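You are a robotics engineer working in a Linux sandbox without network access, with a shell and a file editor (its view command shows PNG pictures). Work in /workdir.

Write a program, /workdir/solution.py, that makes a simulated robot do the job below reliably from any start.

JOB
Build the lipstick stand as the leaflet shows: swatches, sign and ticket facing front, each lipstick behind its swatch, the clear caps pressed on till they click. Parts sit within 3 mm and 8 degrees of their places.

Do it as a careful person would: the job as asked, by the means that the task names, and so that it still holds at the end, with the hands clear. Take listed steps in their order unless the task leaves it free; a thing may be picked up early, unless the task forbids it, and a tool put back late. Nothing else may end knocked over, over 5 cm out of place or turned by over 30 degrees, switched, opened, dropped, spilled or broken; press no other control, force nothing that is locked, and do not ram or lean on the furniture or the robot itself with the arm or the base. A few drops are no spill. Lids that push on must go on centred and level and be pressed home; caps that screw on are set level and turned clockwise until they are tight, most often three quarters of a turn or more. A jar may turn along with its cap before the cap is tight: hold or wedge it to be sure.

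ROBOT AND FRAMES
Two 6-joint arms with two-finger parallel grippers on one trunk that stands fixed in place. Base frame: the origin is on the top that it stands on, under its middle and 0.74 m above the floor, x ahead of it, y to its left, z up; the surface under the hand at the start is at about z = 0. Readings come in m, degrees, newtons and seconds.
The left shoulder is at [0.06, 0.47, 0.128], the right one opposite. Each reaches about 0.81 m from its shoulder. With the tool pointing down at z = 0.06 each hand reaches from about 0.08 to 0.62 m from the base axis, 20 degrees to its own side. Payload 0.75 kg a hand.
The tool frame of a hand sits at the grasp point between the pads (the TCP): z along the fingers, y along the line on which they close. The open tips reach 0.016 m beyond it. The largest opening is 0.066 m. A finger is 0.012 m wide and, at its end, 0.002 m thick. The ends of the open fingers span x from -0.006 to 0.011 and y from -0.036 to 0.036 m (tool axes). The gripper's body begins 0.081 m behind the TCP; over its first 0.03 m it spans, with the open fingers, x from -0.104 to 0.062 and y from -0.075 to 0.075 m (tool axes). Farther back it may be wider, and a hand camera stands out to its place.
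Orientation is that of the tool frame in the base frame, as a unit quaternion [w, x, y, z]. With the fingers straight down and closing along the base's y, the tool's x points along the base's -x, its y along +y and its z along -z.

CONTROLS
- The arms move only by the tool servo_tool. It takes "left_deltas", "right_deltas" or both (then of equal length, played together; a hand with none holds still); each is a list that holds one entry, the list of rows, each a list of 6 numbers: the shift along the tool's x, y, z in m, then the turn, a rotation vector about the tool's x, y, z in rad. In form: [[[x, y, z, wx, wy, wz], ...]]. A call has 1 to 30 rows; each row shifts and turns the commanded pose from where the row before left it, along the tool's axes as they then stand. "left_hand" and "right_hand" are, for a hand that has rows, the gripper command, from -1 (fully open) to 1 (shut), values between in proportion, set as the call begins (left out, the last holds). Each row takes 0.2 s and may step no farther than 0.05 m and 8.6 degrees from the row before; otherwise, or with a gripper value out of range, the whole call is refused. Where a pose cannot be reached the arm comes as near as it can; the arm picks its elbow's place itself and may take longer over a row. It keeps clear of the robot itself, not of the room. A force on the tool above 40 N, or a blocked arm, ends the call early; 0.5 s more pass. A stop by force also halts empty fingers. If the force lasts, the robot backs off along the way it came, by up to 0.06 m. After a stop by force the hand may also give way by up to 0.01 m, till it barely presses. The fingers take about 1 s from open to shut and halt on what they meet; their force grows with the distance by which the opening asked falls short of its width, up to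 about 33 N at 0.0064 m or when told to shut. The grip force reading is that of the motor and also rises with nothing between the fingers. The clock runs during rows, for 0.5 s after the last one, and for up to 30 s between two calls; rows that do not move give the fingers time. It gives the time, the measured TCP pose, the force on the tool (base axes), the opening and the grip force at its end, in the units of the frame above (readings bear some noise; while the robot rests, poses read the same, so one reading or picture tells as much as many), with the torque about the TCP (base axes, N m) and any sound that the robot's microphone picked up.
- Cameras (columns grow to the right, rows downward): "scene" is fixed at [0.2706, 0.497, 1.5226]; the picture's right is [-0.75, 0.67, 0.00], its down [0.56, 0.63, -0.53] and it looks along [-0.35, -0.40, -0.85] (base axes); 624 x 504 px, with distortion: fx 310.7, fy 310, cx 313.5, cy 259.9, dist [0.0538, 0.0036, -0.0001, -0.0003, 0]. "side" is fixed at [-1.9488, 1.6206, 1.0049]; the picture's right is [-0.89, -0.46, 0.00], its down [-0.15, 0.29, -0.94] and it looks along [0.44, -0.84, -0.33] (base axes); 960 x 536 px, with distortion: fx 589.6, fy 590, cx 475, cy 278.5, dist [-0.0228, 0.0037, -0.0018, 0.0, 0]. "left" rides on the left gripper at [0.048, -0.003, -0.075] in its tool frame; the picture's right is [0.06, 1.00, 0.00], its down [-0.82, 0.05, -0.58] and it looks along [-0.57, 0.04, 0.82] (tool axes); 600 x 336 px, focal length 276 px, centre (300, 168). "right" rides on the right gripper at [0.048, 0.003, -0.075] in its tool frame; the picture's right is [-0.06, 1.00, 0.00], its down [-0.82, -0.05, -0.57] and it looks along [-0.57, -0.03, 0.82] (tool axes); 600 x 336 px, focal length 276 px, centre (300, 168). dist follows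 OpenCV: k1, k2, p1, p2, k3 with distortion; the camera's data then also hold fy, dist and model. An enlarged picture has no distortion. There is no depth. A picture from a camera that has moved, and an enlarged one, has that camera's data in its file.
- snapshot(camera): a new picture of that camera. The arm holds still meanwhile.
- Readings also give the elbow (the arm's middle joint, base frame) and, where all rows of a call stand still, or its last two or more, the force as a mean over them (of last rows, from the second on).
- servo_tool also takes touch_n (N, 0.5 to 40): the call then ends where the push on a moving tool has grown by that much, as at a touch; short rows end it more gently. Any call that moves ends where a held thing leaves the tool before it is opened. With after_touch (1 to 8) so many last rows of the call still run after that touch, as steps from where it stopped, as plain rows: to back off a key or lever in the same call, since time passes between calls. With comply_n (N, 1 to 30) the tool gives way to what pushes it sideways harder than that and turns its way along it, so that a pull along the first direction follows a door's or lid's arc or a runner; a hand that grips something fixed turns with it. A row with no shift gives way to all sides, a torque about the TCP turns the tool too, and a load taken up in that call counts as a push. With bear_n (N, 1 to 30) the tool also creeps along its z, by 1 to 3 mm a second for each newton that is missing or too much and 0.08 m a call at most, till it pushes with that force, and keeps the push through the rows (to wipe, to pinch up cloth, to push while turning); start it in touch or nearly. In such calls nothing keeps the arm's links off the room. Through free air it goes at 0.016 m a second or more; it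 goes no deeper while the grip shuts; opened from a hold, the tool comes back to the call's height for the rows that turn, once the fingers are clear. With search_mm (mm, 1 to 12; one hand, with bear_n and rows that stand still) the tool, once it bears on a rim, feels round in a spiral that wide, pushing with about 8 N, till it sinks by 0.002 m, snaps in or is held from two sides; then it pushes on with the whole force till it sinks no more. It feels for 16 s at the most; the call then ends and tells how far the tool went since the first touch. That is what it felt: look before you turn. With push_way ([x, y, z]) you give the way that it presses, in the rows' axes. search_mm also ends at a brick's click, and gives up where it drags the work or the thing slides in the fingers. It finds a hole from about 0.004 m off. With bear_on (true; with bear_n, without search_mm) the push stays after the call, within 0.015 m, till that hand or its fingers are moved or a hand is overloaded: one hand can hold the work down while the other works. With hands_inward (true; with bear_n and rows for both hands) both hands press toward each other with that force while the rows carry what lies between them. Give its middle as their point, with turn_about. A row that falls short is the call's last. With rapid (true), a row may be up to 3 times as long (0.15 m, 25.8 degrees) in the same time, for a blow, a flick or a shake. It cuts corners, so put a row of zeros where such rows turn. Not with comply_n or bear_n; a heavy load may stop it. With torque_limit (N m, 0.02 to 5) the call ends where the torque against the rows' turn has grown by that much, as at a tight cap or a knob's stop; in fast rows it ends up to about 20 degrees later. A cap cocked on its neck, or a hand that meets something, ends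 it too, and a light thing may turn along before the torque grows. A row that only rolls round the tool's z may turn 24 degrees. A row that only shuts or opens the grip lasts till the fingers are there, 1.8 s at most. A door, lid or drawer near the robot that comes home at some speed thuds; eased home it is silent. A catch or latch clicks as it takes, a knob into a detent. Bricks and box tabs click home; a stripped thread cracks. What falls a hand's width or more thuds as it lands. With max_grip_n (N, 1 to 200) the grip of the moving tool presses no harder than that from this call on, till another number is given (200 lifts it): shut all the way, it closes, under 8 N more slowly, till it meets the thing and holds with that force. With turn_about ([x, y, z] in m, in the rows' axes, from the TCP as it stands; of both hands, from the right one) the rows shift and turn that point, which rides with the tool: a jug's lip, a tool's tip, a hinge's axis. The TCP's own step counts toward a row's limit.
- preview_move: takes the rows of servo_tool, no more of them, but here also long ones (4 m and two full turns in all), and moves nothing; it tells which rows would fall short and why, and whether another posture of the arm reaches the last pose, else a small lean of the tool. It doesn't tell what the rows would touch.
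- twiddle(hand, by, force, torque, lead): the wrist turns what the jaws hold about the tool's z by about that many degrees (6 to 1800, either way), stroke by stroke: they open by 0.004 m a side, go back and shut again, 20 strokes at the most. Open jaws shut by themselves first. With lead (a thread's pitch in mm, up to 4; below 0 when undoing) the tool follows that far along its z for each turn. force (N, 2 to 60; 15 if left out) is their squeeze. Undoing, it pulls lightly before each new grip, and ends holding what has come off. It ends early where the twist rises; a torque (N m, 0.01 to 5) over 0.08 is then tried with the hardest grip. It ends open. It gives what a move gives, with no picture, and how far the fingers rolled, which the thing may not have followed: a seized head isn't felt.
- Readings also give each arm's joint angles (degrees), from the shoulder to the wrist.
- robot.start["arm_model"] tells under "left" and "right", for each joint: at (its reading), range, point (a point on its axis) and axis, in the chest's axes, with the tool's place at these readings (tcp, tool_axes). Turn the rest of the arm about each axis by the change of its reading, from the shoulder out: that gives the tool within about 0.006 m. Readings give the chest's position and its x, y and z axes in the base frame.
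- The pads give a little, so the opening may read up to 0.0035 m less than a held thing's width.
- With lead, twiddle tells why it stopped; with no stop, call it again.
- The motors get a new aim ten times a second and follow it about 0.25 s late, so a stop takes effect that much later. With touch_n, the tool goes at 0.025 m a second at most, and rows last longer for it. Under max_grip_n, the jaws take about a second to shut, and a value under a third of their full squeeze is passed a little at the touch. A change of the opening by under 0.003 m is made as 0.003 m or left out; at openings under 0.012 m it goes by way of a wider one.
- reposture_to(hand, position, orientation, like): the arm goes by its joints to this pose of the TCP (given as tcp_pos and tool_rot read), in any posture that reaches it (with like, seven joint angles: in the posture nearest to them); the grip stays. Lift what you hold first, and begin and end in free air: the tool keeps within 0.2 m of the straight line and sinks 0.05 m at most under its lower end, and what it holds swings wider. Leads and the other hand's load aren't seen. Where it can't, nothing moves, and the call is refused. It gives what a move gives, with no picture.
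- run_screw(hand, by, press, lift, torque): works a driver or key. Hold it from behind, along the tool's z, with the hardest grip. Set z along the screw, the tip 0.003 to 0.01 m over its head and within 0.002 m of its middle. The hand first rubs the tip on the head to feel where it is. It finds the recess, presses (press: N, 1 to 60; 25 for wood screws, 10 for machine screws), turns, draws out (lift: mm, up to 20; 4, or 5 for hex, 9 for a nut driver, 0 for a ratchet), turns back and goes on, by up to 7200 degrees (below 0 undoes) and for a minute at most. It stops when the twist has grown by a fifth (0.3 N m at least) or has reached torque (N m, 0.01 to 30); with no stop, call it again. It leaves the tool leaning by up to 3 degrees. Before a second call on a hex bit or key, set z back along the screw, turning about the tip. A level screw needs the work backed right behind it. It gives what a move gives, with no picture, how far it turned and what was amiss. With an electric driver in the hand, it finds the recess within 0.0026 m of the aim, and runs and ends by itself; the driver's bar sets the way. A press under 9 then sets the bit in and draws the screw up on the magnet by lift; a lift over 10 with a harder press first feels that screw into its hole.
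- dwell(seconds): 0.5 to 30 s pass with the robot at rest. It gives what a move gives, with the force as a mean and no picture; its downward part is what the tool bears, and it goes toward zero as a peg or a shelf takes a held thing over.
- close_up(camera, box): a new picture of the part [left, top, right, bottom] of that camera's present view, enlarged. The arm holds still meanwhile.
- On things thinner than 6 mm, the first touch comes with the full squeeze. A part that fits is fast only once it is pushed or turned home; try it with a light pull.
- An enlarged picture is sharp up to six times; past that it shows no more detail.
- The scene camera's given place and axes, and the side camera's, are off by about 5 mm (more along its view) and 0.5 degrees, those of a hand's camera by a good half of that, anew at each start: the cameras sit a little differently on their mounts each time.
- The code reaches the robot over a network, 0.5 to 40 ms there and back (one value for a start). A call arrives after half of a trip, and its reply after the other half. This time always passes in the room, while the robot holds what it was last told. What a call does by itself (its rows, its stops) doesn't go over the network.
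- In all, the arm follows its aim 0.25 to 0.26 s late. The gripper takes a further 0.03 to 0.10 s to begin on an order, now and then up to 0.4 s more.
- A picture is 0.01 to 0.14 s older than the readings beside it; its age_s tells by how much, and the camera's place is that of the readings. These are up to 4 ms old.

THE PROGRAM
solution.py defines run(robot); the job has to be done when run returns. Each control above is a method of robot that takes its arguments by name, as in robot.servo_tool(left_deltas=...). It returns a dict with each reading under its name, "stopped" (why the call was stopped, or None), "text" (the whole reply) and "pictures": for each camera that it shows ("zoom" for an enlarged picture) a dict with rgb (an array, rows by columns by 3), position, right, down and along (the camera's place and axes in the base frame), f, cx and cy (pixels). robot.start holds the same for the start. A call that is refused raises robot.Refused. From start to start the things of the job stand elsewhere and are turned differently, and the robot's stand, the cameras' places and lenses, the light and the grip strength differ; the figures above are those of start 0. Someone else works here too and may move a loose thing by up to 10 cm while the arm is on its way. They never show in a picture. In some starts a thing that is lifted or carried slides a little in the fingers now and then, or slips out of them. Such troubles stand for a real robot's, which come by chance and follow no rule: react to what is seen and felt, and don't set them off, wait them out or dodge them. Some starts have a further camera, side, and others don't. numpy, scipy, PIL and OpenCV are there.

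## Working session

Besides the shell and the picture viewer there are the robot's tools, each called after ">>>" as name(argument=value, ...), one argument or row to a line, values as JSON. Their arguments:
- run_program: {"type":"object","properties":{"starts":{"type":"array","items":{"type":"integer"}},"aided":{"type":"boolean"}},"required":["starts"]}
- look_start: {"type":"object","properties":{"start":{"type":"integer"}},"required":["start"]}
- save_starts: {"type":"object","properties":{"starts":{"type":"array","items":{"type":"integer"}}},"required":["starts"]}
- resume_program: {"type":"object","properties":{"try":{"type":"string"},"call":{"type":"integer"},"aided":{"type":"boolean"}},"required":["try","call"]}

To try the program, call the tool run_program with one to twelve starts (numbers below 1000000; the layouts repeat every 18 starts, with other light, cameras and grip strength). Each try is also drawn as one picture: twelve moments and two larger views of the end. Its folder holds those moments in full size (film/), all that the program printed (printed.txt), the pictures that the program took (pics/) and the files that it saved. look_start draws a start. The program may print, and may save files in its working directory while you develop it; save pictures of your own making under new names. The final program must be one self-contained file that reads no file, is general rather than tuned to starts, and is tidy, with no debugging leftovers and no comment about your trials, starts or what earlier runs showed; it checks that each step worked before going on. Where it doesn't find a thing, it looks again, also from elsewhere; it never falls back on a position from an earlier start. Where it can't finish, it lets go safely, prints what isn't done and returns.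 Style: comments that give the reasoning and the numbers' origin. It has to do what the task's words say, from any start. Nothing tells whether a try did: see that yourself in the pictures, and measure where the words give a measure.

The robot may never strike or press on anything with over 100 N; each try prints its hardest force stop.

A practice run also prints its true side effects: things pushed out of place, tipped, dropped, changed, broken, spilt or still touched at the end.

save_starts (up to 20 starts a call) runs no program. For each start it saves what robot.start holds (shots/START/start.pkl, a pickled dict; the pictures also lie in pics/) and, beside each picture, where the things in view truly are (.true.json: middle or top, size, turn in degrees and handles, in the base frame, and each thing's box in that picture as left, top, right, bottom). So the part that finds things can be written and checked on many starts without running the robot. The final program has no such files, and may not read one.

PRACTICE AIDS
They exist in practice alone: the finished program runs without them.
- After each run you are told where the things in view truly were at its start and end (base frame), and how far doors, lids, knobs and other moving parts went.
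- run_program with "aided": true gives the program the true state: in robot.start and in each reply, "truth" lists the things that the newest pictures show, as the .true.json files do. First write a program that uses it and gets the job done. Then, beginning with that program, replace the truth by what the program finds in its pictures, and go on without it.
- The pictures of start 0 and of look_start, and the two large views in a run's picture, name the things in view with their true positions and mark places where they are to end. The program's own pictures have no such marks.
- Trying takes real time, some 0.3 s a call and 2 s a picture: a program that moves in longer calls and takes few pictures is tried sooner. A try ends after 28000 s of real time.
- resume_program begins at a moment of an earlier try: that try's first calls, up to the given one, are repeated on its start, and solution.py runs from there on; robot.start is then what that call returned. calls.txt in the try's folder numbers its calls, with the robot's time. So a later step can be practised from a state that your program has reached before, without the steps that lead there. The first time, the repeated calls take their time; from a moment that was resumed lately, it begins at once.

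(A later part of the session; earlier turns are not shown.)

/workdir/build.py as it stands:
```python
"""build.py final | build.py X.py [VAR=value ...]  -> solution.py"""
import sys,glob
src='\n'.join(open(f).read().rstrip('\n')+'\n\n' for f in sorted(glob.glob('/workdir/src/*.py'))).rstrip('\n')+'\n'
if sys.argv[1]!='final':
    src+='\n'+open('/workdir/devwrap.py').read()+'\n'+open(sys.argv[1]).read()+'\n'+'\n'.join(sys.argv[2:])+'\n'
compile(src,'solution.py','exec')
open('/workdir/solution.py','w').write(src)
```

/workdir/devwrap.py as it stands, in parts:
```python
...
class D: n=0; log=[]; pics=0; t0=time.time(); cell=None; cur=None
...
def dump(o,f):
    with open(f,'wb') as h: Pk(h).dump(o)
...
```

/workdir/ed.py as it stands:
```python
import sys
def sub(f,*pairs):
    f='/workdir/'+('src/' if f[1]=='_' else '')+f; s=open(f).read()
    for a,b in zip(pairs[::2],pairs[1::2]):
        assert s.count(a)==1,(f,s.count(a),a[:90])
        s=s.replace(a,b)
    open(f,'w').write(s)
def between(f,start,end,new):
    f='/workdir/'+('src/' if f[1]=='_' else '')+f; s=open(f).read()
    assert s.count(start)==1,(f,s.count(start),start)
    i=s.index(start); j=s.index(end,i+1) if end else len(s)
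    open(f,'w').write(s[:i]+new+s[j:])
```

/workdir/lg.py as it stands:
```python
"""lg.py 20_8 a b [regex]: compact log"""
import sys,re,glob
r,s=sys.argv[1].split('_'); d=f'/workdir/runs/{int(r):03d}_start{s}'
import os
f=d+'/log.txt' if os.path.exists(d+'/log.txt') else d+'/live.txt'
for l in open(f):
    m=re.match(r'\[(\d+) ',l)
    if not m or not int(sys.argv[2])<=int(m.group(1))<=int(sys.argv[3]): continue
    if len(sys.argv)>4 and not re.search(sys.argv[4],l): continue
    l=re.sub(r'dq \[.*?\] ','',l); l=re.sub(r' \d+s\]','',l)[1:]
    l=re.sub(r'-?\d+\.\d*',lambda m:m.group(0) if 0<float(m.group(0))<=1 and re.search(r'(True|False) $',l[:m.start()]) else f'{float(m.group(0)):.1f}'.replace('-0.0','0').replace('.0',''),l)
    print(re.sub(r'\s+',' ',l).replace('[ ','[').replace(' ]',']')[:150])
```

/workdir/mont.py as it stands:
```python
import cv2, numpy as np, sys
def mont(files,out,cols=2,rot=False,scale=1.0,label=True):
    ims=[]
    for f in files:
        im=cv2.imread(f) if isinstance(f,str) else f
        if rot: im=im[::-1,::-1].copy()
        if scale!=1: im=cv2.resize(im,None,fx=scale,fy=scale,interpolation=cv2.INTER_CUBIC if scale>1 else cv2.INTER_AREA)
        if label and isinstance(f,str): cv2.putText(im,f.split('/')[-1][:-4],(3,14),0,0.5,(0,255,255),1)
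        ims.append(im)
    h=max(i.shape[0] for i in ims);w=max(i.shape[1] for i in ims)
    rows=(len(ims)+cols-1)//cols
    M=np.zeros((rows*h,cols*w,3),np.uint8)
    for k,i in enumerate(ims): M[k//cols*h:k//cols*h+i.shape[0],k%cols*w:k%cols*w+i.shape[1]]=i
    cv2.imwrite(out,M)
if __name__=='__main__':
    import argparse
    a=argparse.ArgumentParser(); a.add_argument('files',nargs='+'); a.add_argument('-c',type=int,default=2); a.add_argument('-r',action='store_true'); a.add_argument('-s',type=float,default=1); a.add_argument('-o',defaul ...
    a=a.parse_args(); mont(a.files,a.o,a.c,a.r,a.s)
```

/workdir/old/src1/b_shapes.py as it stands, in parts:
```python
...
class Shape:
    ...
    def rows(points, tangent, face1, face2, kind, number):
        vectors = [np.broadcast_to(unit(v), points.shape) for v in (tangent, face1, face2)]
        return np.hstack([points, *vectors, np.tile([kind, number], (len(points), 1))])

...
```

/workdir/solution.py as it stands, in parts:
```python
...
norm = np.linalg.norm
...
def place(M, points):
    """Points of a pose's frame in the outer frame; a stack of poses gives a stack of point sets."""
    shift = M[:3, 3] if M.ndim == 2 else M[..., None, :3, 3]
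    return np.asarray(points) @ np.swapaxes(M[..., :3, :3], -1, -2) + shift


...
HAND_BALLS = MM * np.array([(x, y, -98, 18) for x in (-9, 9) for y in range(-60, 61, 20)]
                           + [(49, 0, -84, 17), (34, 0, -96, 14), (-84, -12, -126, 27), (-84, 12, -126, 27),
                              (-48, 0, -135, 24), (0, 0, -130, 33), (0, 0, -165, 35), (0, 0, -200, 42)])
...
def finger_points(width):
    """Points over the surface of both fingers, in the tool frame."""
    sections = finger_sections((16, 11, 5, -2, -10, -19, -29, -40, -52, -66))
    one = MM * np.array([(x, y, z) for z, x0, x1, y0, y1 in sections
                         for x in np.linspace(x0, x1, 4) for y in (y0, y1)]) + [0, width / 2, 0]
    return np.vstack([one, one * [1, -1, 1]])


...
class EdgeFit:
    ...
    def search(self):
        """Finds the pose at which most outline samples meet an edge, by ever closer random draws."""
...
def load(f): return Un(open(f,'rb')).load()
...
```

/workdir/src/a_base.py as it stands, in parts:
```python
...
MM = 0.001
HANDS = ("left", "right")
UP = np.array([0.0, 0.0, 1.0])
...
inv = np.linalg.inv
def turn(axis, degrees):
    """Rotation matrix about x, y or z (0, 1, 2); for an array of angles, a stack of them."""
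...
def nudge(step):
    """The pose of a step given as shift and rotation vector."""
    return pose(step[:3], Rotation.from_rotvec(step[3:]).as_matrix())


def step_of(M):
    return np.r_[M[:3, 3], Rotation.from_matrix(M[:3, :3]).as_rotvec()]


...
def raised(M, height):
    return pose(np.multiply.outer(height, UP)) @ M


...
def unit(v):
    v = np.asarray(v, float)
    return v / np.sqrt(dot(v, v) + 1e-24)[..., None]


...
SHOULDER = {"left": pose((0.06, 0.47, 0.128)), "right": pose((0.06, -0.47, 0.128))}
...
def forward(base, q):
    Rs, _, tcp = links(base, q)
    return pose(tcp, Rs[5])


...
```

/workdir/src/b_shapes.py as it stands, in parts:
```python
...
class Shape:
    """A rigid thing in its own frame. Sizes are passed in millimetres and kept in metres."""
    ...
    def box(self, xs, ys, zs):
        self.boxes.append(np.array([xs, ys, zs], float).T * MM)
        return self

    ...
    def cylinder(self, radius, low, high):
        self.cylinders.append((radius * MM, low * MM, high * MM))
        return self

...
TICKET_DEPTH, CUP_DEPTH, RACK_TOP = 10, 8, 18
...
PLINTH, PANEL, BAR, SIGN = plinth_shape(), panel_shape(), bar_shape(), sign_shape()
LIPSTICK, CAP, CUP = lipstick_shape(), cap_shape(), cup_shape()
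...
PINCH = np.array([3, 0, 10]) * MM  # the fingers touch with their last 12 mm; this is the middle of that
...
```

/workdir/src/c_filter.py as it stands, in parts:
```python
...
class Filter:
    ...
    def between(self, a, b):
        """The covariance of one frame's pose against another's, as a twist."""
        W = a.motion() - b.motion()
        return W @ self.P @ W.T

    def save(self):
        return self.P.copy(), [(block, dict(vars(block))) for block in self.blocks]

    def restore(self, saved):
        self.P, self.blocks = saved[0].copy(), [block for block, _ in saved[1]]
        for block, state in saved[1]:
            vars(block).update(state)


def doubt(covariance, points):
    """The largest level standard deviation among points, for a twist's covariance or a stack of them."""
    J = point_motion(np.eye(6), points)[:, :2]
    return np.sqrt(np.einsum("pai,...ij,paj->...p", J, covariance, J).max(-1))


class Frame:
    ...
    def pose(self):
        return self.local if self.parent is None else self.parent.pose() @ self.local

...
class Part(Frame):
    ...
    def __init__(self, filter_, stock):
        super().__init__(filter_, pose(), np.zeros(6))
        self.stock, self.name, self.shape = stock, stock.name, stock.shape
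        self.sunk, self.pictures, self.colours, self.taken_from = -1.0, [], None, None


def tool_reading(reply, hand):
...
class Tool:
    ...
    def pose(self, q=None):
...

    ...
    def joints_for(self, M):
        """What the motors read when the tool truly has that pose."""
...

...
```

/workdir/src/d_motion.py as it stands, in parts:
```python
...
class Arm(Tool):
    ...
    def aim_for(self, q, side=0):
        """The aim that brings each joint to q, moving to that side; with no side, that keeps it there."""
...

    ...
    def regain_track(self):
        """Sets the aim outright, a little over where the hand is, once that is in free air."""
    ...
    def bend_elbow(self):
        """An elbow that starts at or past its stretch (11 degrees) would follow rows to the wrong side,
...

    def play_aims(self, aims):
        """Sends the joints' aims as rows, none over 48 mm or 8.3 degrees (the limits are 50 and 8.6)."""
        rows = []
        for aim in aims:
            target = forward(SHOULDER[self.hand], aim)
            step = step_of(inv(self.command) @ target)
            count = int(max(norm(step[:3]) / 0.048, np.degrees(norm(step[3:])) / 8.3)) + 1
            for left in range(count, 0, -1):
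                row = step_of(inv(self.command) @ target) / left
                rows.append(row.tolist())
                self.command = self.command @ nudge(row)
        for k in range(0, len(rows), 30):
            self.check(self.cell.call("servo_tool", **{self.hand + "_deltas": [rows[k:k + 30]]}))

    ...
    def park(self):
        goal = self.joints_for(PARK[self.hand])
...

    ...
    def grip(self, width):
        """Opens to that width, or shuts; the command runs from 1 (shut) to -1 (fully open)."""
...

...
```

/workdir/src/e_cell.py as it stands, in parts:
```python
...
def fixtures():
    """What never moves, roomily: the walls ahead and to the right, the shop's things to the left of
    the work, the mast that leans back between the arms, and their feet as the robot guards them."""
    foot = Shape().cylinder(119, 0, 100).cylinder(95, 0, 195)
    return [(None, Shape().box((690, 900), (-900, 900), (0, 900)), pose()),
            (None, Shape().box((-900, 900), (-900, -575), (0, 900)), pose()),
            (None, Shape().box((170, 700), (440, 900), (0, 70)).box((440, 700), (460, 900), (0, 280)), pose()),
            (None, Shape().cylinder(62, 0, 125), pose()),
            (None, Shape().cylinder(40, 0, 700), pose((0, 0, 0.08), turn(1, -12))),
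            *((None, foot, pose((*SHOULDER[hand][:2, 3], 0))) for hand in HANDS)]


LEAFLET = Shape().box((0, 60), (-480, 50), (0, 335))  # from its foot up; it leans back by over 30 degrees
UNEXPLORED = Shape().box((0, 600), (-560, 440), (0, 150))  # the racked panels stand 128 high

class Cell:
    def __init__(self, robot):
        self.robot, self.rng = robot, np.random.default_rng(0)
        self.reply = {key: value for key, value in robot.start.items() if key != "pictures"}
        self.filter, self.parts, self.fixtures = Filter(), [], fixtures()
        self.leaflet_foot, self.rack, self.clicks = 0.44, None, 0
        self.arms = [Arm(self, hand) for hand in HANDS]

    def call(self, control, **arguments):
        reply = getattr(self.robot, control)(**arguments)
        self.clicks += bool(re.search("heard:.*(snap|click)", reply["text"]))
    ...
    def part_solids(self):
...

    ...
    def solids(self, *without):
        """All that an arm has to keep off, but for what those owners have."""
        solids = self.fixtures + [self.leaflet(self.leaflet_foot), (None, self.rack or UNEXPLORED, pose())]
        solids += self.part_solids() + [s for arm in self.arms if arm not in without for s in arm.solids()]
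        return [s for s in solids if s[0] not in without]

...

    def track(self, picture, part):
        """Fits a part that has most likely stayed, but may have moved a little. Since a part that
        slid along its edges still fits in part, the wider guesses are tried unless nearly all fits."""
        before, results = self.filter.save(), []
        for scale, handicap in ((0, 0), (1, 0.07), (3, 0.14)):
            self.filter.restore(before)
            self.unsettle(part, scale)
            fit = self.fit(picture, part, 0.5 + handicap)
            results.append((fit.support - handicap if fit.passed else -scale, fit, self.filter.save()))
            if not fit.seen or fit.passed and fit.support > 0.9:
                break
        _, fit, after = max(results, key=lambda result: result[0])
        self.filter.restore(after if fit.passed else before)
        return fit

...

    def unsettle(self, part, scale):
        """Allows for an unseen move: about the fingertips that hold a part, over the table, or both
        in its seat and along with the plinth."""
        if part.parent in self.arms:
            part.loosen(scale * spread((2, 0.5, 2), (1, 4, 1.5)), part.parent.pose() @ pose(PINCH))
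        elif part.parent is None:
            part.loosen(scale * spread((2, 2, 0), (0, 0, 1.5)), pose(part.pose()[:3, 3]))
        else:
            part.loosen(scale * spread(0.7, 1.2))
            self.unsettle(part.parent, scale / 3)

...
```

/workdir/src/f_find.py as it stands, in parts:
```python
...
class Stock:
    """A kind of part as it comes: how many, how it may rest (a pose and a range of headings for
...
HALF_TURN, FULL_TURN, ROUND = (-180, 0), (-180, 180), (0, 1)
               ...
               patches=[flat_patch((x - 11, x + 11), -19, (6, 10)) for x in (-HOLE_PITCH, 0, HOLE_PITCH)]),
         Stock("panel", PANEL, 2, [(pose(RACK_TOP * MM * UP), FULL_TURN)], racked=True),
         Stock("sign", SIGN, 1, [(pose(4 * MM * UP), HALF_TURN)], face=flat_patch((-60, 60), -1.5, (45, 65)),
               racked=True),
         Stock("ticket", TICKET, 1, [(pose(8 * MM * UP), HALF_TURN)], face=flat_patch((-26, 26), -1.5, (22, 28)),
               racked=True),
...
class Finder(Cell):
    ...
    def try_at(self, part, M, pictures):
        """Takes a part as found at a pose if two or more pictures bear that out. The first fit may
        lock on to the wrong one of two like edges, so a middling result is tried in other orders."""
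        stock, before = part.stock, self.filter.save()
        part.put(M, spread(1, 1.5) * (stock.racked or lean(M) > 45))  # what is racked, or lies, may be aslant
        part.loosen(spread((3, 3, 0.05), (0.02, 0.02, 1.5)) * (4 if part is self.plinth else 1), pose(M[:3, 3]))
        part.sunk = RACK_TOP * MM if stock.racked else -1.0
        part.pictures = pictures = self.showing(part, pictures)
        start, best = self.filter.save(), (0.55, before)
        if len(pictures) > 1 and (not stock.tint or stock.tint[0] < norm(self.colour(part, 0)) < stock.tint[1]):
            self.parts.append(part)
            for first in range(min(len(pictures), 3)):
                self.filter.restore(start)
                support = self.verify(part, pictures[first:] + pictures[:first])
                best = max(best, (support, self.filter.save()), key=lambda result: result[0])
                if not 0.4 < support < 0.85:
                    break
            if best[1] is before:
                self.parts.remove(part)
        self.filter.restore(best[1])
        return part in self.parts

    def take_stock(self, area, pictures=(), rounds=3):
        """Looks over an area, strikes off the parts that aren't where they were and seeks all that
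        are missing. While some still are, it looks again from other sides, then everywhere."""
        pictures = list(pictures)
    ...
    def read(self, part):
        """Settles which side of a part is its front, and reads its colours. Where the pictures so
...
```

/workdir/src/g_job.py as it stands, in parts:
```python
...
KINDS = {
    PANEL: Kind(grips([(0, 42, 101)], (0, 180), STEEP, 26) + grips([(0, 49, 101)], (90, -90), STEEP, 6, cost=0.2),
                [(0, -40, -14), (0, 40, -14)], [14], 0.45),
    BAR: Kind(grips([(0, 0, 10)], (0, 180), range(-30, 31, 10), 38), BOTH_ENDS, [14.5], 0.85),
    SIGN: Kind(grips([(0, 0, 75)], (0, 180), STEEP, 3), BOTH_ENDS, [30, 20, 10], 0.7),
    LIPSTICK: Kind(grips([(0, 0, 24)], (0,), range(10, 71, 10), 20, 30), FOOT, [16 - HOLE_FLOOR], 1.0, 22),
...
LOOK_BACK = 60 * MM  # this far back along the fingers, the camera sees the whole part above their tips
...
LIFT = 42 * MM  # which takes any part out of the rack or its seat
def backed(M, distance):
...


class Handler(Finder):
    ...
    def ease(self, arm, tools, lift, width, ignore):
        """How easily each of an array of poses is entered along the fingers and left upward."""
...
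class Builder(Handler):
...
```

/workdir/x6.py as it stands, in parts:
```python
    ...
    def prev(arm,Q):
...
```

```bash
cd /workdir && cat > x9.py <<'EOF'
def run(robot):
    D.robot=robot; c=Builder(robot); out=[]
    for arm in c.arms: arm.bend_elbow(); arm.regain_track()
    for arm in c.arms: arm.park()
    arm=c.arms[1]; arm.grip(.039)
    small=Shape().cylinder(105, 0, 20).cylinder(70, 0, 180); c.rack=Shape().box((0,1),(0,1),(0,1))
    c.fixtures[-1]=(None,small,c.fixtures[-1][2]); t0=time.time()
    for P in ((163,-369),(98,-339),(80,-325),(152,-380),(200,-440),(135,-350)):
        k=KINDS[CAP]
        for gi,g in enumerate(k.grips):
            tools=pose((P[0]*MM,P[1]*MM,0))@k.spins@g.tool
            e=c.ease(arm,tools,LIFT,.039,[])
            for si in np.flatnonzero(np.isfinite(e)):
                q=arm.joints_for(tools[si]); qb=arm.joints_for(raised(backed(tools[si],LOOK_BACK),.03))
                M=arm.command; rows=[]
                for a in [*np.linspace(arm.q,qb,6)[1:],q]:
                    T=forward(SHOULDER['right'],a); rows.append(step_of(inv(M)@T).tolist()); M=M@nudge(np.array(rows[-1]))
                t=robot.preview_move(right_deltas=[rows])['text']
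                out.append((P,gi,si,q,tools[si],e[si],t))
    pickle.dump(out,open('prev.pkl','wb')); print(len(out),time.time()-t0); print(out[0][-1][:600])
EOF
python build.py x9.py
```

```text
(no output)
```

>>> run_program(
  starts=[13],
  aided=true,
)

```text
start 13: the program ran to its end; ended at 14 s after 161 calls; force stops 0; side effects: none; picture: runs/032_start13/film.png
truly, at the start (base frame, m): lipstick stand plinth middle [0.247, -0.031, 0.011], turned -109.0 degrees; stepped side panel middle [0.341, 0.21, 0.066], turned -90.0 degrees; stepped side panel middle [0.341, 0.15, 0.066], turned -90.0 degrees; pale swatch bar middle [0.363, -0.345, 0.008], turned -86.0 degrees; dark swatch bar middle [0.437, -0.214, 0.008], turned -87.0 degrees; header sign middle [0.453, 0.23, 0.047], turned -90.0 degrees; price ticket middle [0.336, 0.29, 0.028], turned -90.0 degrees; white swab cup middle [0.203, 0.165, 0.021], turned -98.0 degrees; grey swab cup middle [0.258, 0.278, 0.021], turned -123.0 degrees; beige lipstick middle [0.164, -0.238, 0.034], turned -84.0 degrees; pink lipstick middle [0.304, -0.194, 0.034], turned -92.0 degrees; orange lipstick middle [0.156, -0.374, 0.034], turned -100.0 degrees; red lipstick middle [0.148, -0.191, 0.034], turned -88.0 degrees; purple lipstick middle [0.25, -0.397, 0.034], turned -85.0 degrees; brown lipstick middle [0.255, -0.343, 0.034], turned -85.0 degrees; lipstick cap middle [0.258, -0.251, 0.022], turned -103.0 degrees
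truly, at the end (base frame, m): lipstick stand plinth middle [0.247, -0.031, 0.011], turned -109.0 degrees; stepped side panel middle [0.341, 0.21, 0.066], turned -90.0 degrees; stepped side panel middle [0.341, 0.15, 0.066], turned -90.0 degrees; pale swatch bar middle [0.363, -0.345, 0.008], turned -86.0 degrees; dark swatch bar middle [0.437, -0.214, 0.008], turned -87.0 degrees; header sign middle [0.453, 0.23, 0.047], turned -90.0 degrees; price ticket middle [0.336, 0.29, 0.028], turned -90.0 degrees; white swab cup middle [0.203, 0.165, 0.021], turned -98.0 degrees; grey swab cup middle [0.258, 0.278, 0.021], turned -123.0 degrees; beige lipstick middle [0.164, -0.238, 0.034], turned -84.0 degrees; pink lipstick middle [0.304, -0.194, 0.034], turned -92.0 degrees; red lipstick middle [0.148, -0.191, 0.034], turned -88.0 degrees; purple lipstick middle [0.25, -0.397, 0.034], turned -85.0 degrees; brown lipstick middle [0.255, -0.343, 0.034], turned -85.0 degrees; lipstick cap middle [0.258, -0.251, 0.022], turned -103.0 degrees; lipstick cap middle [0.303, -0.255, 0.022], turned -69.0 degrees
156 14.436739444732666
right hand would fall short: row 6 (row 6: the arm would meet the robot's body; short by 0.038 m and 0.0 degrees; no clear posture reaches the last pose from here; it does with the tool turned by [-24.0, 14.0, 10.0] degrees about the base axes)
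```

```bash
cd /workdir && cat > t.py <<'EOF'
from solution import *
o=pickle.load(open('runs/032_start13/prev.pkl','rb'))
import collections
byP=collections.defaultdict(list)
F=np.array([.06,-.47,0])
for P,gi,si,q,M,e,t in o:
    m=re.search(r'row 6: ([^;]*); short by ([\d.]+)',t)
    sh=float(m.group(2))*1000 if m else 0
    other=re.search(r'short: (row [\d, ]+)',t)
    byP[P].append(f'{gi*10}/{si*15}:{sh:.0f}'+('' if not other or other.group(1).strip()=='row 6' else '*'))
for P,v in byP.items(): print(P,round(float(np.hypot(P[0]-60,P[1]+470))),' '.join(v))
# candidate features: radial distance of hand features from the foot's axis
X=[];Y=[]
for P,gi,si,q,M,e,t in o:
    m=re.search(r'row 6: ([^;]*); short by ([\d.]+)',t); Y.append(float(m.group(2))*1000 if m else 0)
    B=place(M,HAND_BALLS[:,:3]); f=place(M,finger_points(.039))
    rb=norm((B-F)[:,:2],axis=1)-HAND_BALLS[:,3]; k=rb.argmin()
    X.append((norm((f-F)[:,:2],axis=1).min()*1000,rb[k]*1000,B[k,2]*1000,k,*q[1:]))
X=np.array(X);Y=np.array(Y)
for i in np.argsort(X[:,0])[::3]: print(X[i].round().astype(int),Y[i])
EOF
python t.py
```

```text
(163, -369) 144 20/150:38 20/165:28 20/180:17 20/195:0 30/135:43 30/150:32 30/165:19 30/180:0 30/195:0 30/255:0 30/270:0 30/285:0 40/135:42 40/150:26 40/165:7 40/180:0 40/270:0 40/285:0 40/300:14 40/315:34 50/135:39 50/150:16 50/165:0 50/270:0 50/285:0 50/300:0 50/315:29 60/150:6 60/300:0 60/315:19
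(98, -339) 136 30/180:31 30/195:20 30/210:0 30/285:0 30/300:0 30/315:19 40/165:51 40/180:29 40/195:11 40/210:0 40/300:0 40/315:7 40/330:25 50/165:53 50/180:25 50/195:0 50/315:0 60/165:52 60/180:19
(80, -325) 146 30/180:0 30/195:0 30/210:0 30/225:0 30/300:0 30/315:0 30/330:9 40/165:38 40/180:0 40/195:0 40/210:0 40/225:0 40/300:0 40/315:0 40/330:0 50/165:47 50/180:5 50/195:0 50/210:0 50/315:0 60/165:51 60/180:0
(152, -380) 129 20/165:59 30/150:63 30/165:59 30/180:39 30/255:8 30/270:25 40/150:62 40/165:47 40/180:30 40/270:19 40/285:34 40/300:56 50/135:75 50/150:56 50/165:39 50/285:27 50/300:43 50/315:67 60/150:50 60/300:35 60/315:57
(200, -440) 143 0/0:0 0/15:0 0/30:6 0/45:27 0/60:38 0/315:29 0/330:15 0/345:7 10/135:20 10/255:37 20/120:25 20/135:4 20/150:0 20/165:0 20/225:0 20/240:21 20/255:31 30/150:0 30/225:0 30/240:5 30/255:23 30/270:34 40/150:0 40/240:0 40/255:13 40/270:30 40/285:53 50/240:0 50/255:0 50/270:27 50/285:53 60/270:18 60/285:51
(135, -350) 142 20/165:37 20/180:31 20/195:18 20/210:0 30/150:47 30/165:33 30/180:22 30/195:0 30/270:0 30/285:0 30/300:0 40/150:46 40/165:28 40/180:11 40/195:0 40/285:0 40/300:0 40/315:5 40/330:26 50/150:45 50/165:21 50/180:0 50/285:0 50/300:0 50/315:0 50/330:19 60/135:78 60/150:43 60/165:10 60/315:0 60/330:31
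[ 94  83 109   0  -1 151 -30  74 161] 67.0
[  95   76  188   17  -20  153   14   64 -148] 59.0
[ 98  76 138   7 -30 156   0  53  56] 29.0
[ 100   81  120    6   -9  152   29   70 -153] 51.0
[100 107 109   0   3 146 -25  77 163] 43.0
[ 102   91  109    6    0  150   31   74 -161] 53.0
[ 103   90  130    6  -13  151   22   67 -150] 31.0
[ 104  100   94    6   10  147   32   79 -166] 52.0
[ 104   82  179   17  -24  153    9   58 -138] 20.0
[ 104   83  136    6  -20  153   18   62 -139] 37.0
[ 105   86  120    6   -8  151   29   70 -153] 46.0
[ 106  103  120    6   -5  148   24   72 -157] 29.0
[106  88 191  16  -9 147 -13  71 162] 25.0
[107  89 109   0   0 150 -33  74 159] 53.0
[107  98  94   0  10 148 -34  78 166] 31.0
[107  85 120   0  -8 152 -31  69 152] 34.0
[ 108   86  120    6   -8  151   30   69 -152] 42.0
[ 108   95  191   17  -10  148   17   69 -156] 20.0
[108  92 188  16 -18 151 -15  63 145] 31.0
[ 109  110  190   17   -1  143   14   76 -166] 30.0
[ 109  105   94    6   10  146   32   79 -166] 43.0
[ 110   89  188   17  -17  150   14   63 -149] 4.0
[110 102  94   0  10 147 -34  79 165] 19.0
[111 111 190  16  -2 145 -20  74 161] 7.0
[112 100 191  16 -10 147 -19  69 154] 0.0
[112 114 109   0   4 145 -27  77 162] 0.0
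[113 107 120   0  -4 147 -26  72 156] 14.0
[ 113  109  120    6   -4  147   25   72 -156] 26.0
[114  96 191  16  -8 146 -14  71 161] 0.0
[ 114  121  109    6    5  144   26   78 -162] 21.0
[ 114   82  188   17  -15  148   11   65 -157] 18.0
[ 115  109  109    6    3  146   30   76 -160] 5.0
[115 124  94   0  12 142 -29  82 166] 18.0
[ 116  131   94    6   13  141   27   83 -167] 10.0
[ 116  120  109    6    5  144   27   77 -162] 16.0
[ 116   83  188   17  -15  148   10   65 -157] 0.0
[ 117  117  190   17   -1  143   19   75 -161] 11.0
[118 134 184  16   7 140 -22  80 164] 0.0
[ 118  118  190   17   -2  144   23   73 -158] 0.0
[ 119  119  190   17   -1  143   20   75 -161] 7.0
[120  80 124  14 -29 156   0  53  -3] 0.0
[121 105 191  16  -8 145 -16  70 158] 0.0
[ 121  105  191   17   -7  145   16   70 -158] 0.0
[121 138 184  16   7 140 -22  80 165] 0.0
[122 104 191  16  -7 144 -14  71 161] 0.0
[122 145 184  16   9 137 -17  82 167] 0.0
[ 124  125  190   17    2  139   14   77 -166] 0.0
[124 124 190  16   1 141 -18  76 163] 0.0
[ 124  125  190   17    1  141   18   76 -163] 0.0
[125 102 191  16  -6 143 -10  72 167] 0.0
[127 106 191  16  -6 142 -12  71 164] 0.0
[128 105 191  16  -5 142  -9  72 167] 0.0
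```

```bash
cd /workdir && cat > t.py <<'EOF'
import re,collections,numpy as np
S=collections.defaultdict(list)
for s in (6,7,8,11,12,13,14):
    held=None; step=None; stage=None
    for l in open(f'runs/031_start{s}/log.txt'):
        m=re.search(r'STEP \d+ .*(panel|bar|sign|cap|lipstick|ticket|cup)',l)
        if m: step='cap' if 'cap of' in l else m.group(1); held=None; stage='pre'
        m=re.search(r'grip (\w+) 0.0 ->',l)
        if m: held=m.group(1); stage='held'
        if stage=='held' and re.search(r'HOME True',l): stage='after'
        m=re.search(r'track (\w+) f=\d+ (\w+) (True|False) ([\d.]+) n=(\d+)',l)
        if m and stage!='pre' and stage:
            S[(step,stage,m.group(2),'own' if m.group(1)==held else 'other')].append((m.group(3)=='True',float(m.group(4)),int(m.group(5))))
for k,v in sorted(S.items()):
    v=np.array(v); print(*k,len(v),'pass',f'{v[:,0].mean():.2f}','sup',np.percentile(v[:,1],(0,10,50)).round(2),'n',np.percentile(v[:,2],(0,10,50)).astype(int))
EOF
python t.py
```

```text
bar after bar own 14 pass 1.00 sup [0.9  0.93 0.98] n [164 168 173]
bar after panel own 28 pass 0.50 sup [0.   0.   0.39] n [ 0  0 24]
bar held bar other 42 pass 1.00 sup [0.83 0.87 0.93] n [ 66  88 140]
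bar held bar own 32 pass 1.00 sup [0.83 0.86 0.91] n [159 164 171]
bar held panel other 84 pass 0.50 sup [0.   0.   0.41] n [0 0 8]
bar held panel own 64 pass 0.44 sup [0. 0. 0.] n [0 0 4]
cap after cap own 35 pass 1.00 sup [0.88 0.93 0.97] n [ 95  96 101]
cap after lipstick own 35 pass 1.00 sup [0.91 0.93 0.98] n [55 55 56]
cap held cap other 40 pass 1.00 sup [0.71 0.85 0.94] n [62 78 87]
cap held cap own 35 pass 1.00 sup [0.88 0.91 0.96] n [101 102 107]
cap held lipstick other 40 pass 1.00 sup [0.9  0.91 0.96] n [34 37 48]
cap held lipstick own 35 pass 1.00 sup [0.89 0.91 0.95] n [23 40 51]
cup after cup other 3 pass 1.00 sup [0.96 0.96 0.98] n [82 82 83]
cup after cup own 13 pass 1.00 sup [0.93 0.93 0.97] n [84 84 84]
cup after plinth other 3 pass 1.00 sup [0.74 0.77 0.87] n [27 30 43]
cup after plinth own 13 pass 1.00 sup [0.67 0.76 0.89] n [15 17 35]
cup held cup other 19 pass 1.00 sup [0.91 0.93 0.95] n [37 42 62]
cup held cup own 21 pass 1.00 sup [0.95 0.97 0.99] n [54 56 74]
cup held plinth other 19 pass 1.00 sup [0.65 0.68 0.81] n [27 28 37]
cup held plinth own 21 pass 0.95 sup [0.   0.71 0.89] n [11 23 28]
lipstick after bar own 41 pass 1.00 sup [0.86 0.9  0.93] n [117 148 231]
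lipstick after lipstick own 41 pass 1.00 sup [0.95 0.96 0.98] n [55 55 57]
lipstick held bar other 6 pass 1.00 sup [0.84 0.9  0.97] n [110 120 152]
lipstick held bar own 83 pass 1.00 sup [0.78 0.86 0.91] n [ 76  99 186]
lipstick held lipstick other 6 pass 1.00 sup [0.95 0.96 1.  ] n [23 27 37]
lipstick held lipstick own 83 pass 1.00 sup [0.83 0.93 0.97] n [22 29 44]
panel after panel own 14 pass 1.00 sup [0.93 0.93 0.96] n [121 128 201]
panel after plinth own 14 pass 0.79 sup [0.   0.   0.85] n [ 0  0 89]
panel held panel other 18 pass 1.00 sup [0.94 0.96 0.98] n [152 156 176]
panel held panel own 30 pass 1.00 sup [0.9  0.93 0.96] n [ 71  91 177]
panel held plinth other 18 pass 1.00 sup [0.71 0.81 0.91] n [ 90 101 127]
panel held plinth own 28 pass 0.75 sup [0.   0.   0.88] n [ 0  0 35]
sign after panel other 6 pass 0.50 sup [0.   0.   0.48] n [ 0  0 17]
sign after panel own 16 pass 0.50 sup [0.   0.   0.43] n [ 0  0 25]
sign after sign other 3 pass 1.00 sup [0.94 0.95 0.99] n [ 90 100 141]
sign after sign own 8 pass 1.00 sup [0.95 0.96 0.97] n [72 72 77]
sign held panel other 78 pass 0.69 sup [0.   0.   0.96] n [ 0  0 54]
sign held panel own 50 pass 0.44 sup [0. 0. 0.] n [0 0 0]
sign held sign other 39 pass 1.00 sup [0.81 0.89 0.96] n [ 68  77 125]
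sign held sign own 27 pass 1.00 sup [0.61 0.74 0.93] n [13 19 43]
ticket after plinth own 5 pass 1.00 sup [0.58 0.72 0.94] n [27 28 33]
ticket after ticket own 5 pass 1.00 sup [0.85 0.87 0.92] n [49 52 88]
ticket held plinth other 10 pass 1.00 sup [0.86 0.89 0.93] n [117 118 159]
ticket held plinth own 10 pass 1.00 sup [0.75 0.78 0.92] n [14 14 19]
ticket held ticket other 10 pass 1.00 sup [1. 1. 1.] n [67 72 77]
ticket held ticket own 10 pass 1.00 sup [0.8  0.92 0.98] n [36 38 58]
```

```bash
cd /workdir
cat > t.py <<'EOF'
import re,glob,numpy as np
for d in sorted(glob.glob('runs/031*')+glob.glob('runs/020*')+glob.glob('runs/024*')):
    try: L=open(d+'/log.txt').read().split('\n')
    except: continue
    out=[]
    for l in L:
        m=re.search(r'\[(\d+) .*track (\w+) f=\d+ (\w+) True ([\d.]+) n=(\d+) z=\S+ \[(.*)\]',l)
        if m:
            v=np.array(m.group(6).split(),float)
            if np.abs(v[:3]).max()>4 or np.abs(v[3:5]).max()>4: out.append(f'{m.group(1)} {m.group(3)} {m.group(4)} {v.round().astype(int).tolist()}'.replace(', ',','))
    if '031' in d: print(d[5:],' | '.join(out[:8]))
EOF
python t.py; python lg.py 31_6 0 999 | sed -n '/STEP 4/,/DONE 4/p' | grep -E "track.*(sign|n=[1-9])|PECK|HOME|seat err|peck|settle" | cut -c1-110 | head -75
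```

```text
031_start11 764 plinth 0.89 [1,8,0,0,0,0] | 764 cup 0.97 [-8,-1,0,0,0,0] | 766 plinth 0.67 [4,-4,0,0,0,-1]
031_start12 306 sign 0.68 [-5,0,-1,0,4,-1] | 349 sign 0.93 [-5,0,-1,0,4,0]
031_start13 189 bar 0.89 [-1,0,1,0,-6,1] | 399 lipstick 0.94 [-1,0,0,0,4,0]
031_start14 106 panel 0.98 [0,0,-4,0,0,0] | 210 sign 0.72 [-14,1,-1,1,11,1] | 212 sign 0.89 [13,-1,2,-1,-12,-1] | 766 plinth 0.93 [0,5,0,0,0,0] | 768 plinth 0.74 [0,-9,0,0,0,0] | 768 cup 0.93 [6,2,0,-1,3,-1] | 772 plinth 0.84 [-1,-4,0,0,0,0]
031_start3 88 panel 0.74 [-8,-1,0,0,8,0] | 266 panel 0.90 [-5,-1,0,-1,3,0] | 321 panel 0.86 [-14,-1,2,0,8,0] | 383 panel 0.72 [-29,0,1,0,17,2] | 385 panel 0.96 [1,0,5,0,1,1]
031_start6 210 sign 0.95 [2,10,0,6,-2,0] | 213 sign 0.91 [-1,-9,1,-7,2,0] | 331 sign 0.80 [7,9,1,7,-5,0] | 336 sign 0.90 [-8,-4,1,-2,4,-1] | 339 sign 0.89 [0,-6,2,-4,0,2] | 906 plinth 0.68 [0,8,1,0,0,0] | 931 plinth 0.86 [0,-6,-1,0,0,0] | 933 plinth 0.75 [-8,-3,0,0,0,0]
031_start7 
031_start8 
199 track left f=404 sign True 0.99 n=77 z=1 [-0.4 0.1 -0.5 -0.1 0.1 0] 
200 settle left 0 calls [0.3 0.7 -0.3 0.3 0.7 -0.3] 
201 track left f=341 sign True 1.00 n=83 z=0.8 [0 0.4 0.1 0.1 0 0] 
203 settle left 1 calls [0 -0.1 -0.1 0 -0.1 -0.1] 
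210 track left f=276 panel True 0.89 n=44 z=0.5 [-0.1 0.4 -0.1 -0.1 0 0.1] 
210 track left f=276 sign True 0.95 n=39 z=4.1 [1.9 9.8 0.1 6.4 -1.5 0.4] 
213 track right f=276 panel True 1.00 n=69 z=0.9 [-0.2 0.4 0.6 0 0.2 0.3] 
213 track right f=276 sign True 0.91 n=201 z=2.1 [-1.4 -9.4 0.9 -6.8 1.8 0.2] 
216 track right f=641 panel True 1.00 n=18 z=0.4 [0 -0.4 -0.1 -0.1 0 0.1] 
216 track right f=641 panel True 0.99 n=95 z=0.6 [-0.2 -0.1 0.1 0 -0.1 0] 
216 track right f=641 sign True 0.98 n=100 z=0.9 [0.1 -0.3 0.2 0.2 -0.2 -0.5] 
218 track right f=879 panel True 1.00 n=55 z=1.9 [-0.6 0.4 1.3 0.1 0 0] 
218 track right f=879 sign True 0.99 n=68 z=0.9 [0.1 -0.3 0.1 0 0 0.1] 
231 settle left 12 calls [0 -0.2 0.7 0.6 -0.1 1] 
232 peck left 3 mm [0.1 -0.2 0.7] F [-2.6, 4.4, 0] w=1.9 
232 PECK True 
233 settle left 0 calls [0 -0.2 0.5 -0.2 -0.3 0] 
234 peck left 3 mm [0.1 0.3 -1.3] F [-2.2, 4.1, 0.2] w=1.9 
234 PECK True 
241 settle left 6 calls [0 -0.5 0.3 0.1 -0.5 0.5] 
242 peck left 3 mm [0.5 -0.2 0.7] F [0, 2.4, 1.1] w=1.9 
242 PECK True 
245 track left f=276 panel True 0.74 n=19 z=0.3 [0 -0.2 -0.1 0 0 0] 
245 track left f=276 sign True 0.89 n=38 z=2 [2.8 2.8 -0.3 2 -2.2 -0.3] 
245 seat error sign 5.2 4.3 3.3 
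245 HOME False 
248 track left f=276 panel True 0.85 n=41 z=0.2 [0.1 0.1 0.1 0 0 0] 
248 track left f=276 sign True 0.89 n=18 z=0.8 [0.7 -0.4 -0.1 -0.4 -0.5 0.2] 
252 track right f=353 panel True 0.99 n=67 z=0.6 [0.1 0.2 0 0 0.1 -0.3] 
252 track right f=353 panel True 1.00 n=14 z=0.7 [0.2 -0.2 0 -0.1 -0.1 -0.3] 
252 track right f=353 sign True 0.99 n=183 z=1.4 [-3 -0.3 0.1 -0.2 2.8 0.6] 
254 track right f=740 panel True 0.98 n=61 z=0.2 [-0.1 -0.2 0 0 0 0] 
254 track right f=740 sign True 0.96 n=103 z=1.7 [-0.4 -0.5 -0.1 -0.4 0.1 0.3] 
256 track right f=533 panel True 0.91 n=46 z=0.6 [-0.2 -0.3 0 0 0 0.1] 
256 track right f=533 panel True 1.00 n=74 z=0.6 [-0.1 0 0.1 -0.1 0.2 0.1] 
256 track right f=533 sign True 0.95 n=104 z=0.7 [1.2 -1.7 0.6 -1.1 -1.3 -1.8] 
261 settle left 4 calls [0.4 0.1 0.5 0.3 0 0.2] 
262 peck left 3 mm [-0.1 -0.2 0.7] F [-0.9, 2.7, 0.9] w=1.9 
262 PECK True 
265 settle left 2 calls [-0.3 0 1.2 0.1 0 1] 
266 peck left 3 mm [-0.2 -0.8 2.3] F [0, 0.6, 2.9] w=1.9 
267 peck left 3 mm [-0.1 0.2 2.8] F [-5.6, 9.1, -0.3] w=1.9 
267 PECK True 
274 settle left 6 calls [0.2 -2.4 1.8 0.1 -2.3 3.6] 
275 peck left 3 mm [-0.2 -1.2 9.1] F [-5.4, 8.2, 4.3] w=1.9 
276 peck left 3 mm [-0.3 -1.6 11.2] F [-4.9, 5.8, 6.6] w=1.9 
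277 peck left 1 mm [-0.1 -0.8 0.6] F [1.1, -1.3, 3.8] w=1.9 
277 PECK False 
284 settle left 6 calls [0.5 -2.2 -0.8 0.2 -2.2 0.7] 
285 peck left 3 mm [-0.5 -0.5 4.1] F [-2.7, 4.6, 3.6] w=1.9 
286 peck left 3 mm [-0.4 -1 5.4] F [-0.9, 1.6, 4.5] w=1.9 
287 peck left 1 mm [0.1 0.6 -1.2] F [3.4, -5.1, -3.3] w=1.9 
287 PECK False 
294 settle left 6 calls [1.4 1.8 -0.3 0.7 1.8 -0.6] 
295 peck left 3 mm [-0.2 -1 4.3] F [-2.5, 3.7, 2.8] w=1.9 
296 peck left 3 mm [-0.1 -0.8 3.9] F [-4.1, 7.7, -0.6] w=2.2 
297 peck left 1 mm [0.2 0.4 0.7] F [3.3, -7.2, -1.9] w=1.9 
297 PECK False 
297 HOME False 
297 seat error sign 1.8 16.9 1.1 
300 track left f=276 panel True 0.85 n=48 z=0.5 [0.2 0.2 0.3 0 0 -0.1] 
300 track left f=276 sign True 0.75 n=56 z=0.9 [0 -0.6 0.5 0.3 0.1 0.4] 
303 track right f=791 panel True 0.96 n=45 z=1 [0.3 0.1 -0.1 0 0.3 -0.1] 
303 track right f=791 sign True 0.86 n=138 z=1.5 [1.8 -0.7 2.1 -0.6 -0.9 1.5] 
306 track right f=430 panel True 0.96 n=89 z=1 [-0.2 -1.8 -0.5 -0.3 -1.6 3.1] 
306 track right f=430 panel True 0.92 n=51 z=0.5 [-0.4 -1.1 0 0.1 0 -0.4] 
306 track right f=430 sign True 1.00 n=126 z=4.1 [1.1 1.2 -1.5 -0.3 -1.1 -1.3] 
309 track right f=472 panel True 1.00 n=79 z=1.7 [0.5 0.4 1 -0.4 1.9 -2.6] 
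309 track right f=472 panel True 0.87 n=23 z=0.5 [0.3 0 0.1 0 0 -0.1] 
309 track right f=472 sign True 0.90 n=193 z=1.1 [-0.2 0.2 -0.4 0 0 0] 
317 settle left 7 calls [-0.1 -0.1 0.4 0.3 -0.1 -0.1] 
318 peck left 3 mm [-0.4 0.6 -2.1] F [-4.9, 9.4, -3.3] w=1.9 
318 PECK True 
322 settle left 3 calls [-0.3 0.1 0.1 -0.2 0.1 0.2] 
323 peck left 3 mm [0.2 0.5 -1.8] F [-3.7, 7, -4.4] w=1.9 
```

```bash
cd /workdir && python - <<'EOF'
import cv2
from mont import mont
fs=['031_start11/o0764','031_start11/o0766','031_start14/o0766','031_start14/o0768','031_start6/o0906','031_start6/o0931']
mont([cv2.imread(f'runs/{f}.jpg') for f in fs],'tmp/m.png',3,scale=.9)
EOF
python lg.py 31_11 755 790 'track|PECK|HOME|seat' | cut -c1-100
```

```text
755 track right f=865 plinth True 0.90 n=42 z=1.7 [0.9 0.9 -0.7 0 -0.1 -0.2] 
755 track right f=865 cup True 0.95 n=62 z=0.8 [0.1 0 0.1 0.3 -0.1 -0.2] 
757 PECK True 
760 track left f=432 plinth True 0.67 n=39 z=1.1 [-1.8 -0.9 0.2 0 0 0.3] 
760 track left f=432 cup True 0.98 n=57 z=1.2 [-2.8 0.1 0.7 -0.2 1.1 0.1] 
760 seat error cup 0.7 1.9 1 
760 HOME True 
764 track left f=580 plinth True 0.89 n=35 z=3.5 [0.7 7.5 0.2 0 0 -0.4] 
764 track left f=580 cup True 0.97 n=86 z=2.3 [-8 -1.4 -0.4 0.1 0.3 -0.1] 
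764 seat error cup 5.3 1.7 1.3 
766 track left f=495 plinth True 0.67 n=48 z=2.8 [3.9 -4.2 0.3 0 -0.1 -0.8] 
766 track left f=495 cup True 0.93 n=87 z=1.9 [2.3 1.2 -0.8 -0.2 0.3 0.6] 
766 seat error cup 3.3 0.8 1.8 
768 track right f=802 plinth True 0.93 n=43 z=1.7 [-1.4 -0.5 0.2 0 0 -0.2] 
768 track right f=802 cup True 0.98 n=83 z=1.6 [1.4 0.3 0.1 -1.4 -1.9 -0.2] 
768 seat error cup 2.8 0.7 1.4 
771 track left f=651 cup True 0.83 n=106 z=2.1 [0.8 -0.3 0.3 0 -0.1 0] 
775 track left f=535 cup True 0.85 n=106 z=1.3 [0.1 0.1 0.3 0 0 0] 
783 track left f=377 plinth True 0.93 n=27 z=0.8 [0.4 -0.7 0.1 0 0 -0.3] 
783 track left f=377 cup True 0.99 n=77 z=0.8 [-0.4 0 0.3 -0.1 0.8 0] 
785 track right f=884 plinth True 0.79 n=48 z=0.4 [-0.5 -0.8 -0.1 0 0 1.6] 
785 track right f=884 cup True 0.97 n=64 z=1 [0.7 -0.1 -0.2 -0.1 -0.2 -0.1] 
788 track right f=818 plinth True 0.66 n=97 z=1.6 [0.8 1.4 -0.2 0 0 -0.6] 
788 track right f=818 cup True 0.95 n=37 z=0.9 [-0.1 -0.1 -0.2 0 -0.1 0] 
```

View /workdir/tmp/m.png

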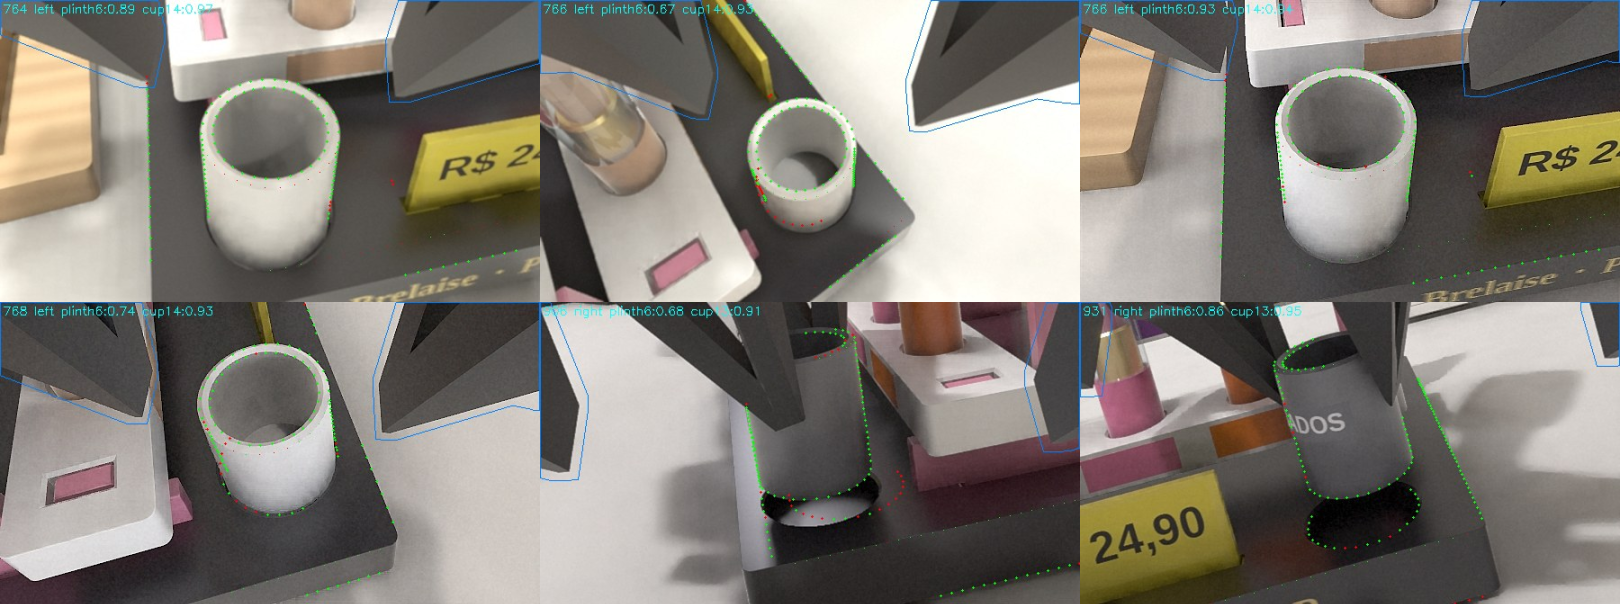

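```bash
cd /workdir && python - <<'EOF'
from ed import *
# --- cell: physical foot vs guard
sub('e_cell.py','''    the work, the mast that leans back between the arms, and their feet as the robot guards them."""
    foot = Shape().cylinder(119, 0, 100).cylinder(95, 0, 195)
''','''    the work, the mast that leans back between the arms, and their feet."""
    foot = Shape().cylinder(108, 0, 25).cylinder(75, 0, 190)
''','''LEAFLET = Shape()''','''GUARD = Shape().cylinder(119, 0, 100).cylinder(95, 0, 195)  # about how far the robot keeps a hand off a foot
LEAFLET = Shape()''','''        solids += self.part_solids() + [s for arm''','''        solids += [(GUARD, GUARD, pose((*SHOULDER[hand][:2, 3], 0))) for hand in HANDS]
        solids += self.part_solids() + [s for arm''')
between('e_cell.py','    def track(self','    def unsettle(','''    def track(self, picture, part, guesses=GUESSES):
        """Fits a part that has most likely stayed, but may have moved. A wider guess has to fit
        better by its handicap, and by more where little is seen, since a few edges fit anywhere."""
        before, best = self.filter.save(), None
        for scale, swing, handicap in guesses:
            if best:
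                handicap *= np.sqrt(max(1, 100 / (best[1].weight + 1)))
                if best[0] > 0.97 - handicap or not best[1].seen or swing and part.parent not in self.arms:
                    break
            self.filter.restore(before)
            if swing:
                pivot = pose(PINCH, turn(1, swing)) @ pose(-PINCH)
                part.local = pivot @ part.local
            self.unsettle(part, scale)
            fit = self.fit(picture, part, 0.5 + handicap)
            if not best or fit.passed and fit.support - handicap > best[0]:
                best = (fit.passed * (fit.support - handicap), fit, self.filter.save())
        _, fit, after = best
        self.filter.restore(after if fit.passed else before)
        part.missed = not fit.passed if fit.weight > 20 or fit.passed else part.missed
        return fit

    def examine(self, arm, parts, points):
        """Fits those parts, in that order, to one picture of the points; returns those that were made
        out. The dark plinth shows few edges; it hasn't moved if what stands on it hasn't."""
        wander = max(doubt(self.filter.between(part, arm.camera), points) for part in parts)
        picture = self.picture(arm, points, wander + MM)
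        riders = [part for part in self.parts if part.parent is parts[0] and part not in parts]
        made_out = set()
        if sum(fit.weight for fit in (self.fit(picture, part, 0.8) for part in riders) if fit.passed) > 40:
            self.track(picture, parts[0], GUESSES[:1])
            made_out, parts = {parts[0]}, parts[1:]
        return made_out | {part for part in parts if self.track(picture, part).passed}

''')
sub('e_cell.py','''

class Cell:''','''# How a part may have moved unseen: a scale for the move, a swing in the fingers (degrees), a handicap.
GUESSES = [(0, 0, 0), (1, 0, 0.07), (3, 0, 0.14), *((3, swing, 0.25) for swing in (25, -25, 50, -50, 75, -75))]


class Cell:''')
sub('c_filter.py','''        self.sunk, self.pictures, self.colours, self.taken_from = -1.0, [], None, None
''','''        self.sunk, self.pictures, self.colours, self.taken_from = -1.0, [], None, None
        self.missed = False  # whether the last picture that should have shown it didn't
''')
# --- motion: oracle
sub('d_motion.py','''    def play_aims(self, aims):''','''    def may(self, M):
        """Asks the robot whether it would let the tool go to a true pose, or 3 mm nearer to its foot."""
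        nearer = pose(3 * MM * unit((self.stand.local - M)[:3, 3] * [1, 1, 0])) @ M
        way = np.linspace(self.q, self.joints_for(raised(M, 0.08)), 6)[1:]
        targets = [self.command, *forward(SHOULDER[self.hand], [*way, self.aim_for(self.joints_for(nearer))])]
        rows = [step_of(inv(a) @ b).tolist() for a, b in zip(targets, targets[1:])]
        text = self.cell.call("preview_move", **{self.hand + "_deltas": [rows]})["text"]
        return not re.search(rf"row [\\d, ]*{len(rows)} .*robot's body", text)

    def play_aims(self, aims):''')
# --- finder: order, second look
sub('f_find.py','''         Stock("panel", PANEL, 2, [(pose(RACK_TOP * MM * UP), FULL_TURN)], racked=True),
''','','''         Stock("ticket",''','''         Stock("panel", PANEL, 2, [(pose(RACK_TOP * MM * UP), FULL_TURN)], racked=True),
         Stock("ticket",''',
'''        """Takes a part as found at a pose if two or more pictures bear that out. The first fit may
        lock on to the wrong one of two like edges, so a middling result is tried in other orders."""''',
'''        """Takes a part as found at a pose if two or more pictures bear that out. The first fit may
        lock on to the wrong one of two like edges, so a middling result is tried in other orders,
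        and then has to hold in a new picture."""''',
'''            if best[1] is before:
                self.parts.remove(part)
        self.filter.restore(best[1])
        return part in self.parts
''','''            self.parts.remove(part)
        self.filter.restore(before)
        if best[1] is before:
            return False
        closer = self.look_closer(part, best[1]) if best[0] < 0.88 and part is not self.plinth else None
        return True
''')
EOF
grep -n "def try_at" -A32 src/f_find.py | tail -12
```

```text
223-            return False
224-        closer = self.look_closer(part, best[1]) if best[0] < 0.88 and part is not self.plinth else None
225-        return True
226-
227-    def take_stock(self, area, pictures=(), rounds=3):
228-        """Looks over an area, strikes off the parts that aren't where they were and seeks all that
229-        are missing. While some still are, it looks again from other sides, then everywhere."""
230-        pictures = list(pictures)
231-        for k in range(rounds):
232-            fresh = []
233-            for arm in self.free_arms(np.r_[area.mean(0), 0]):
234-                for picture in self.sweep(arm, area, 3 + 1.5 * k, pictures + fresh):
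```

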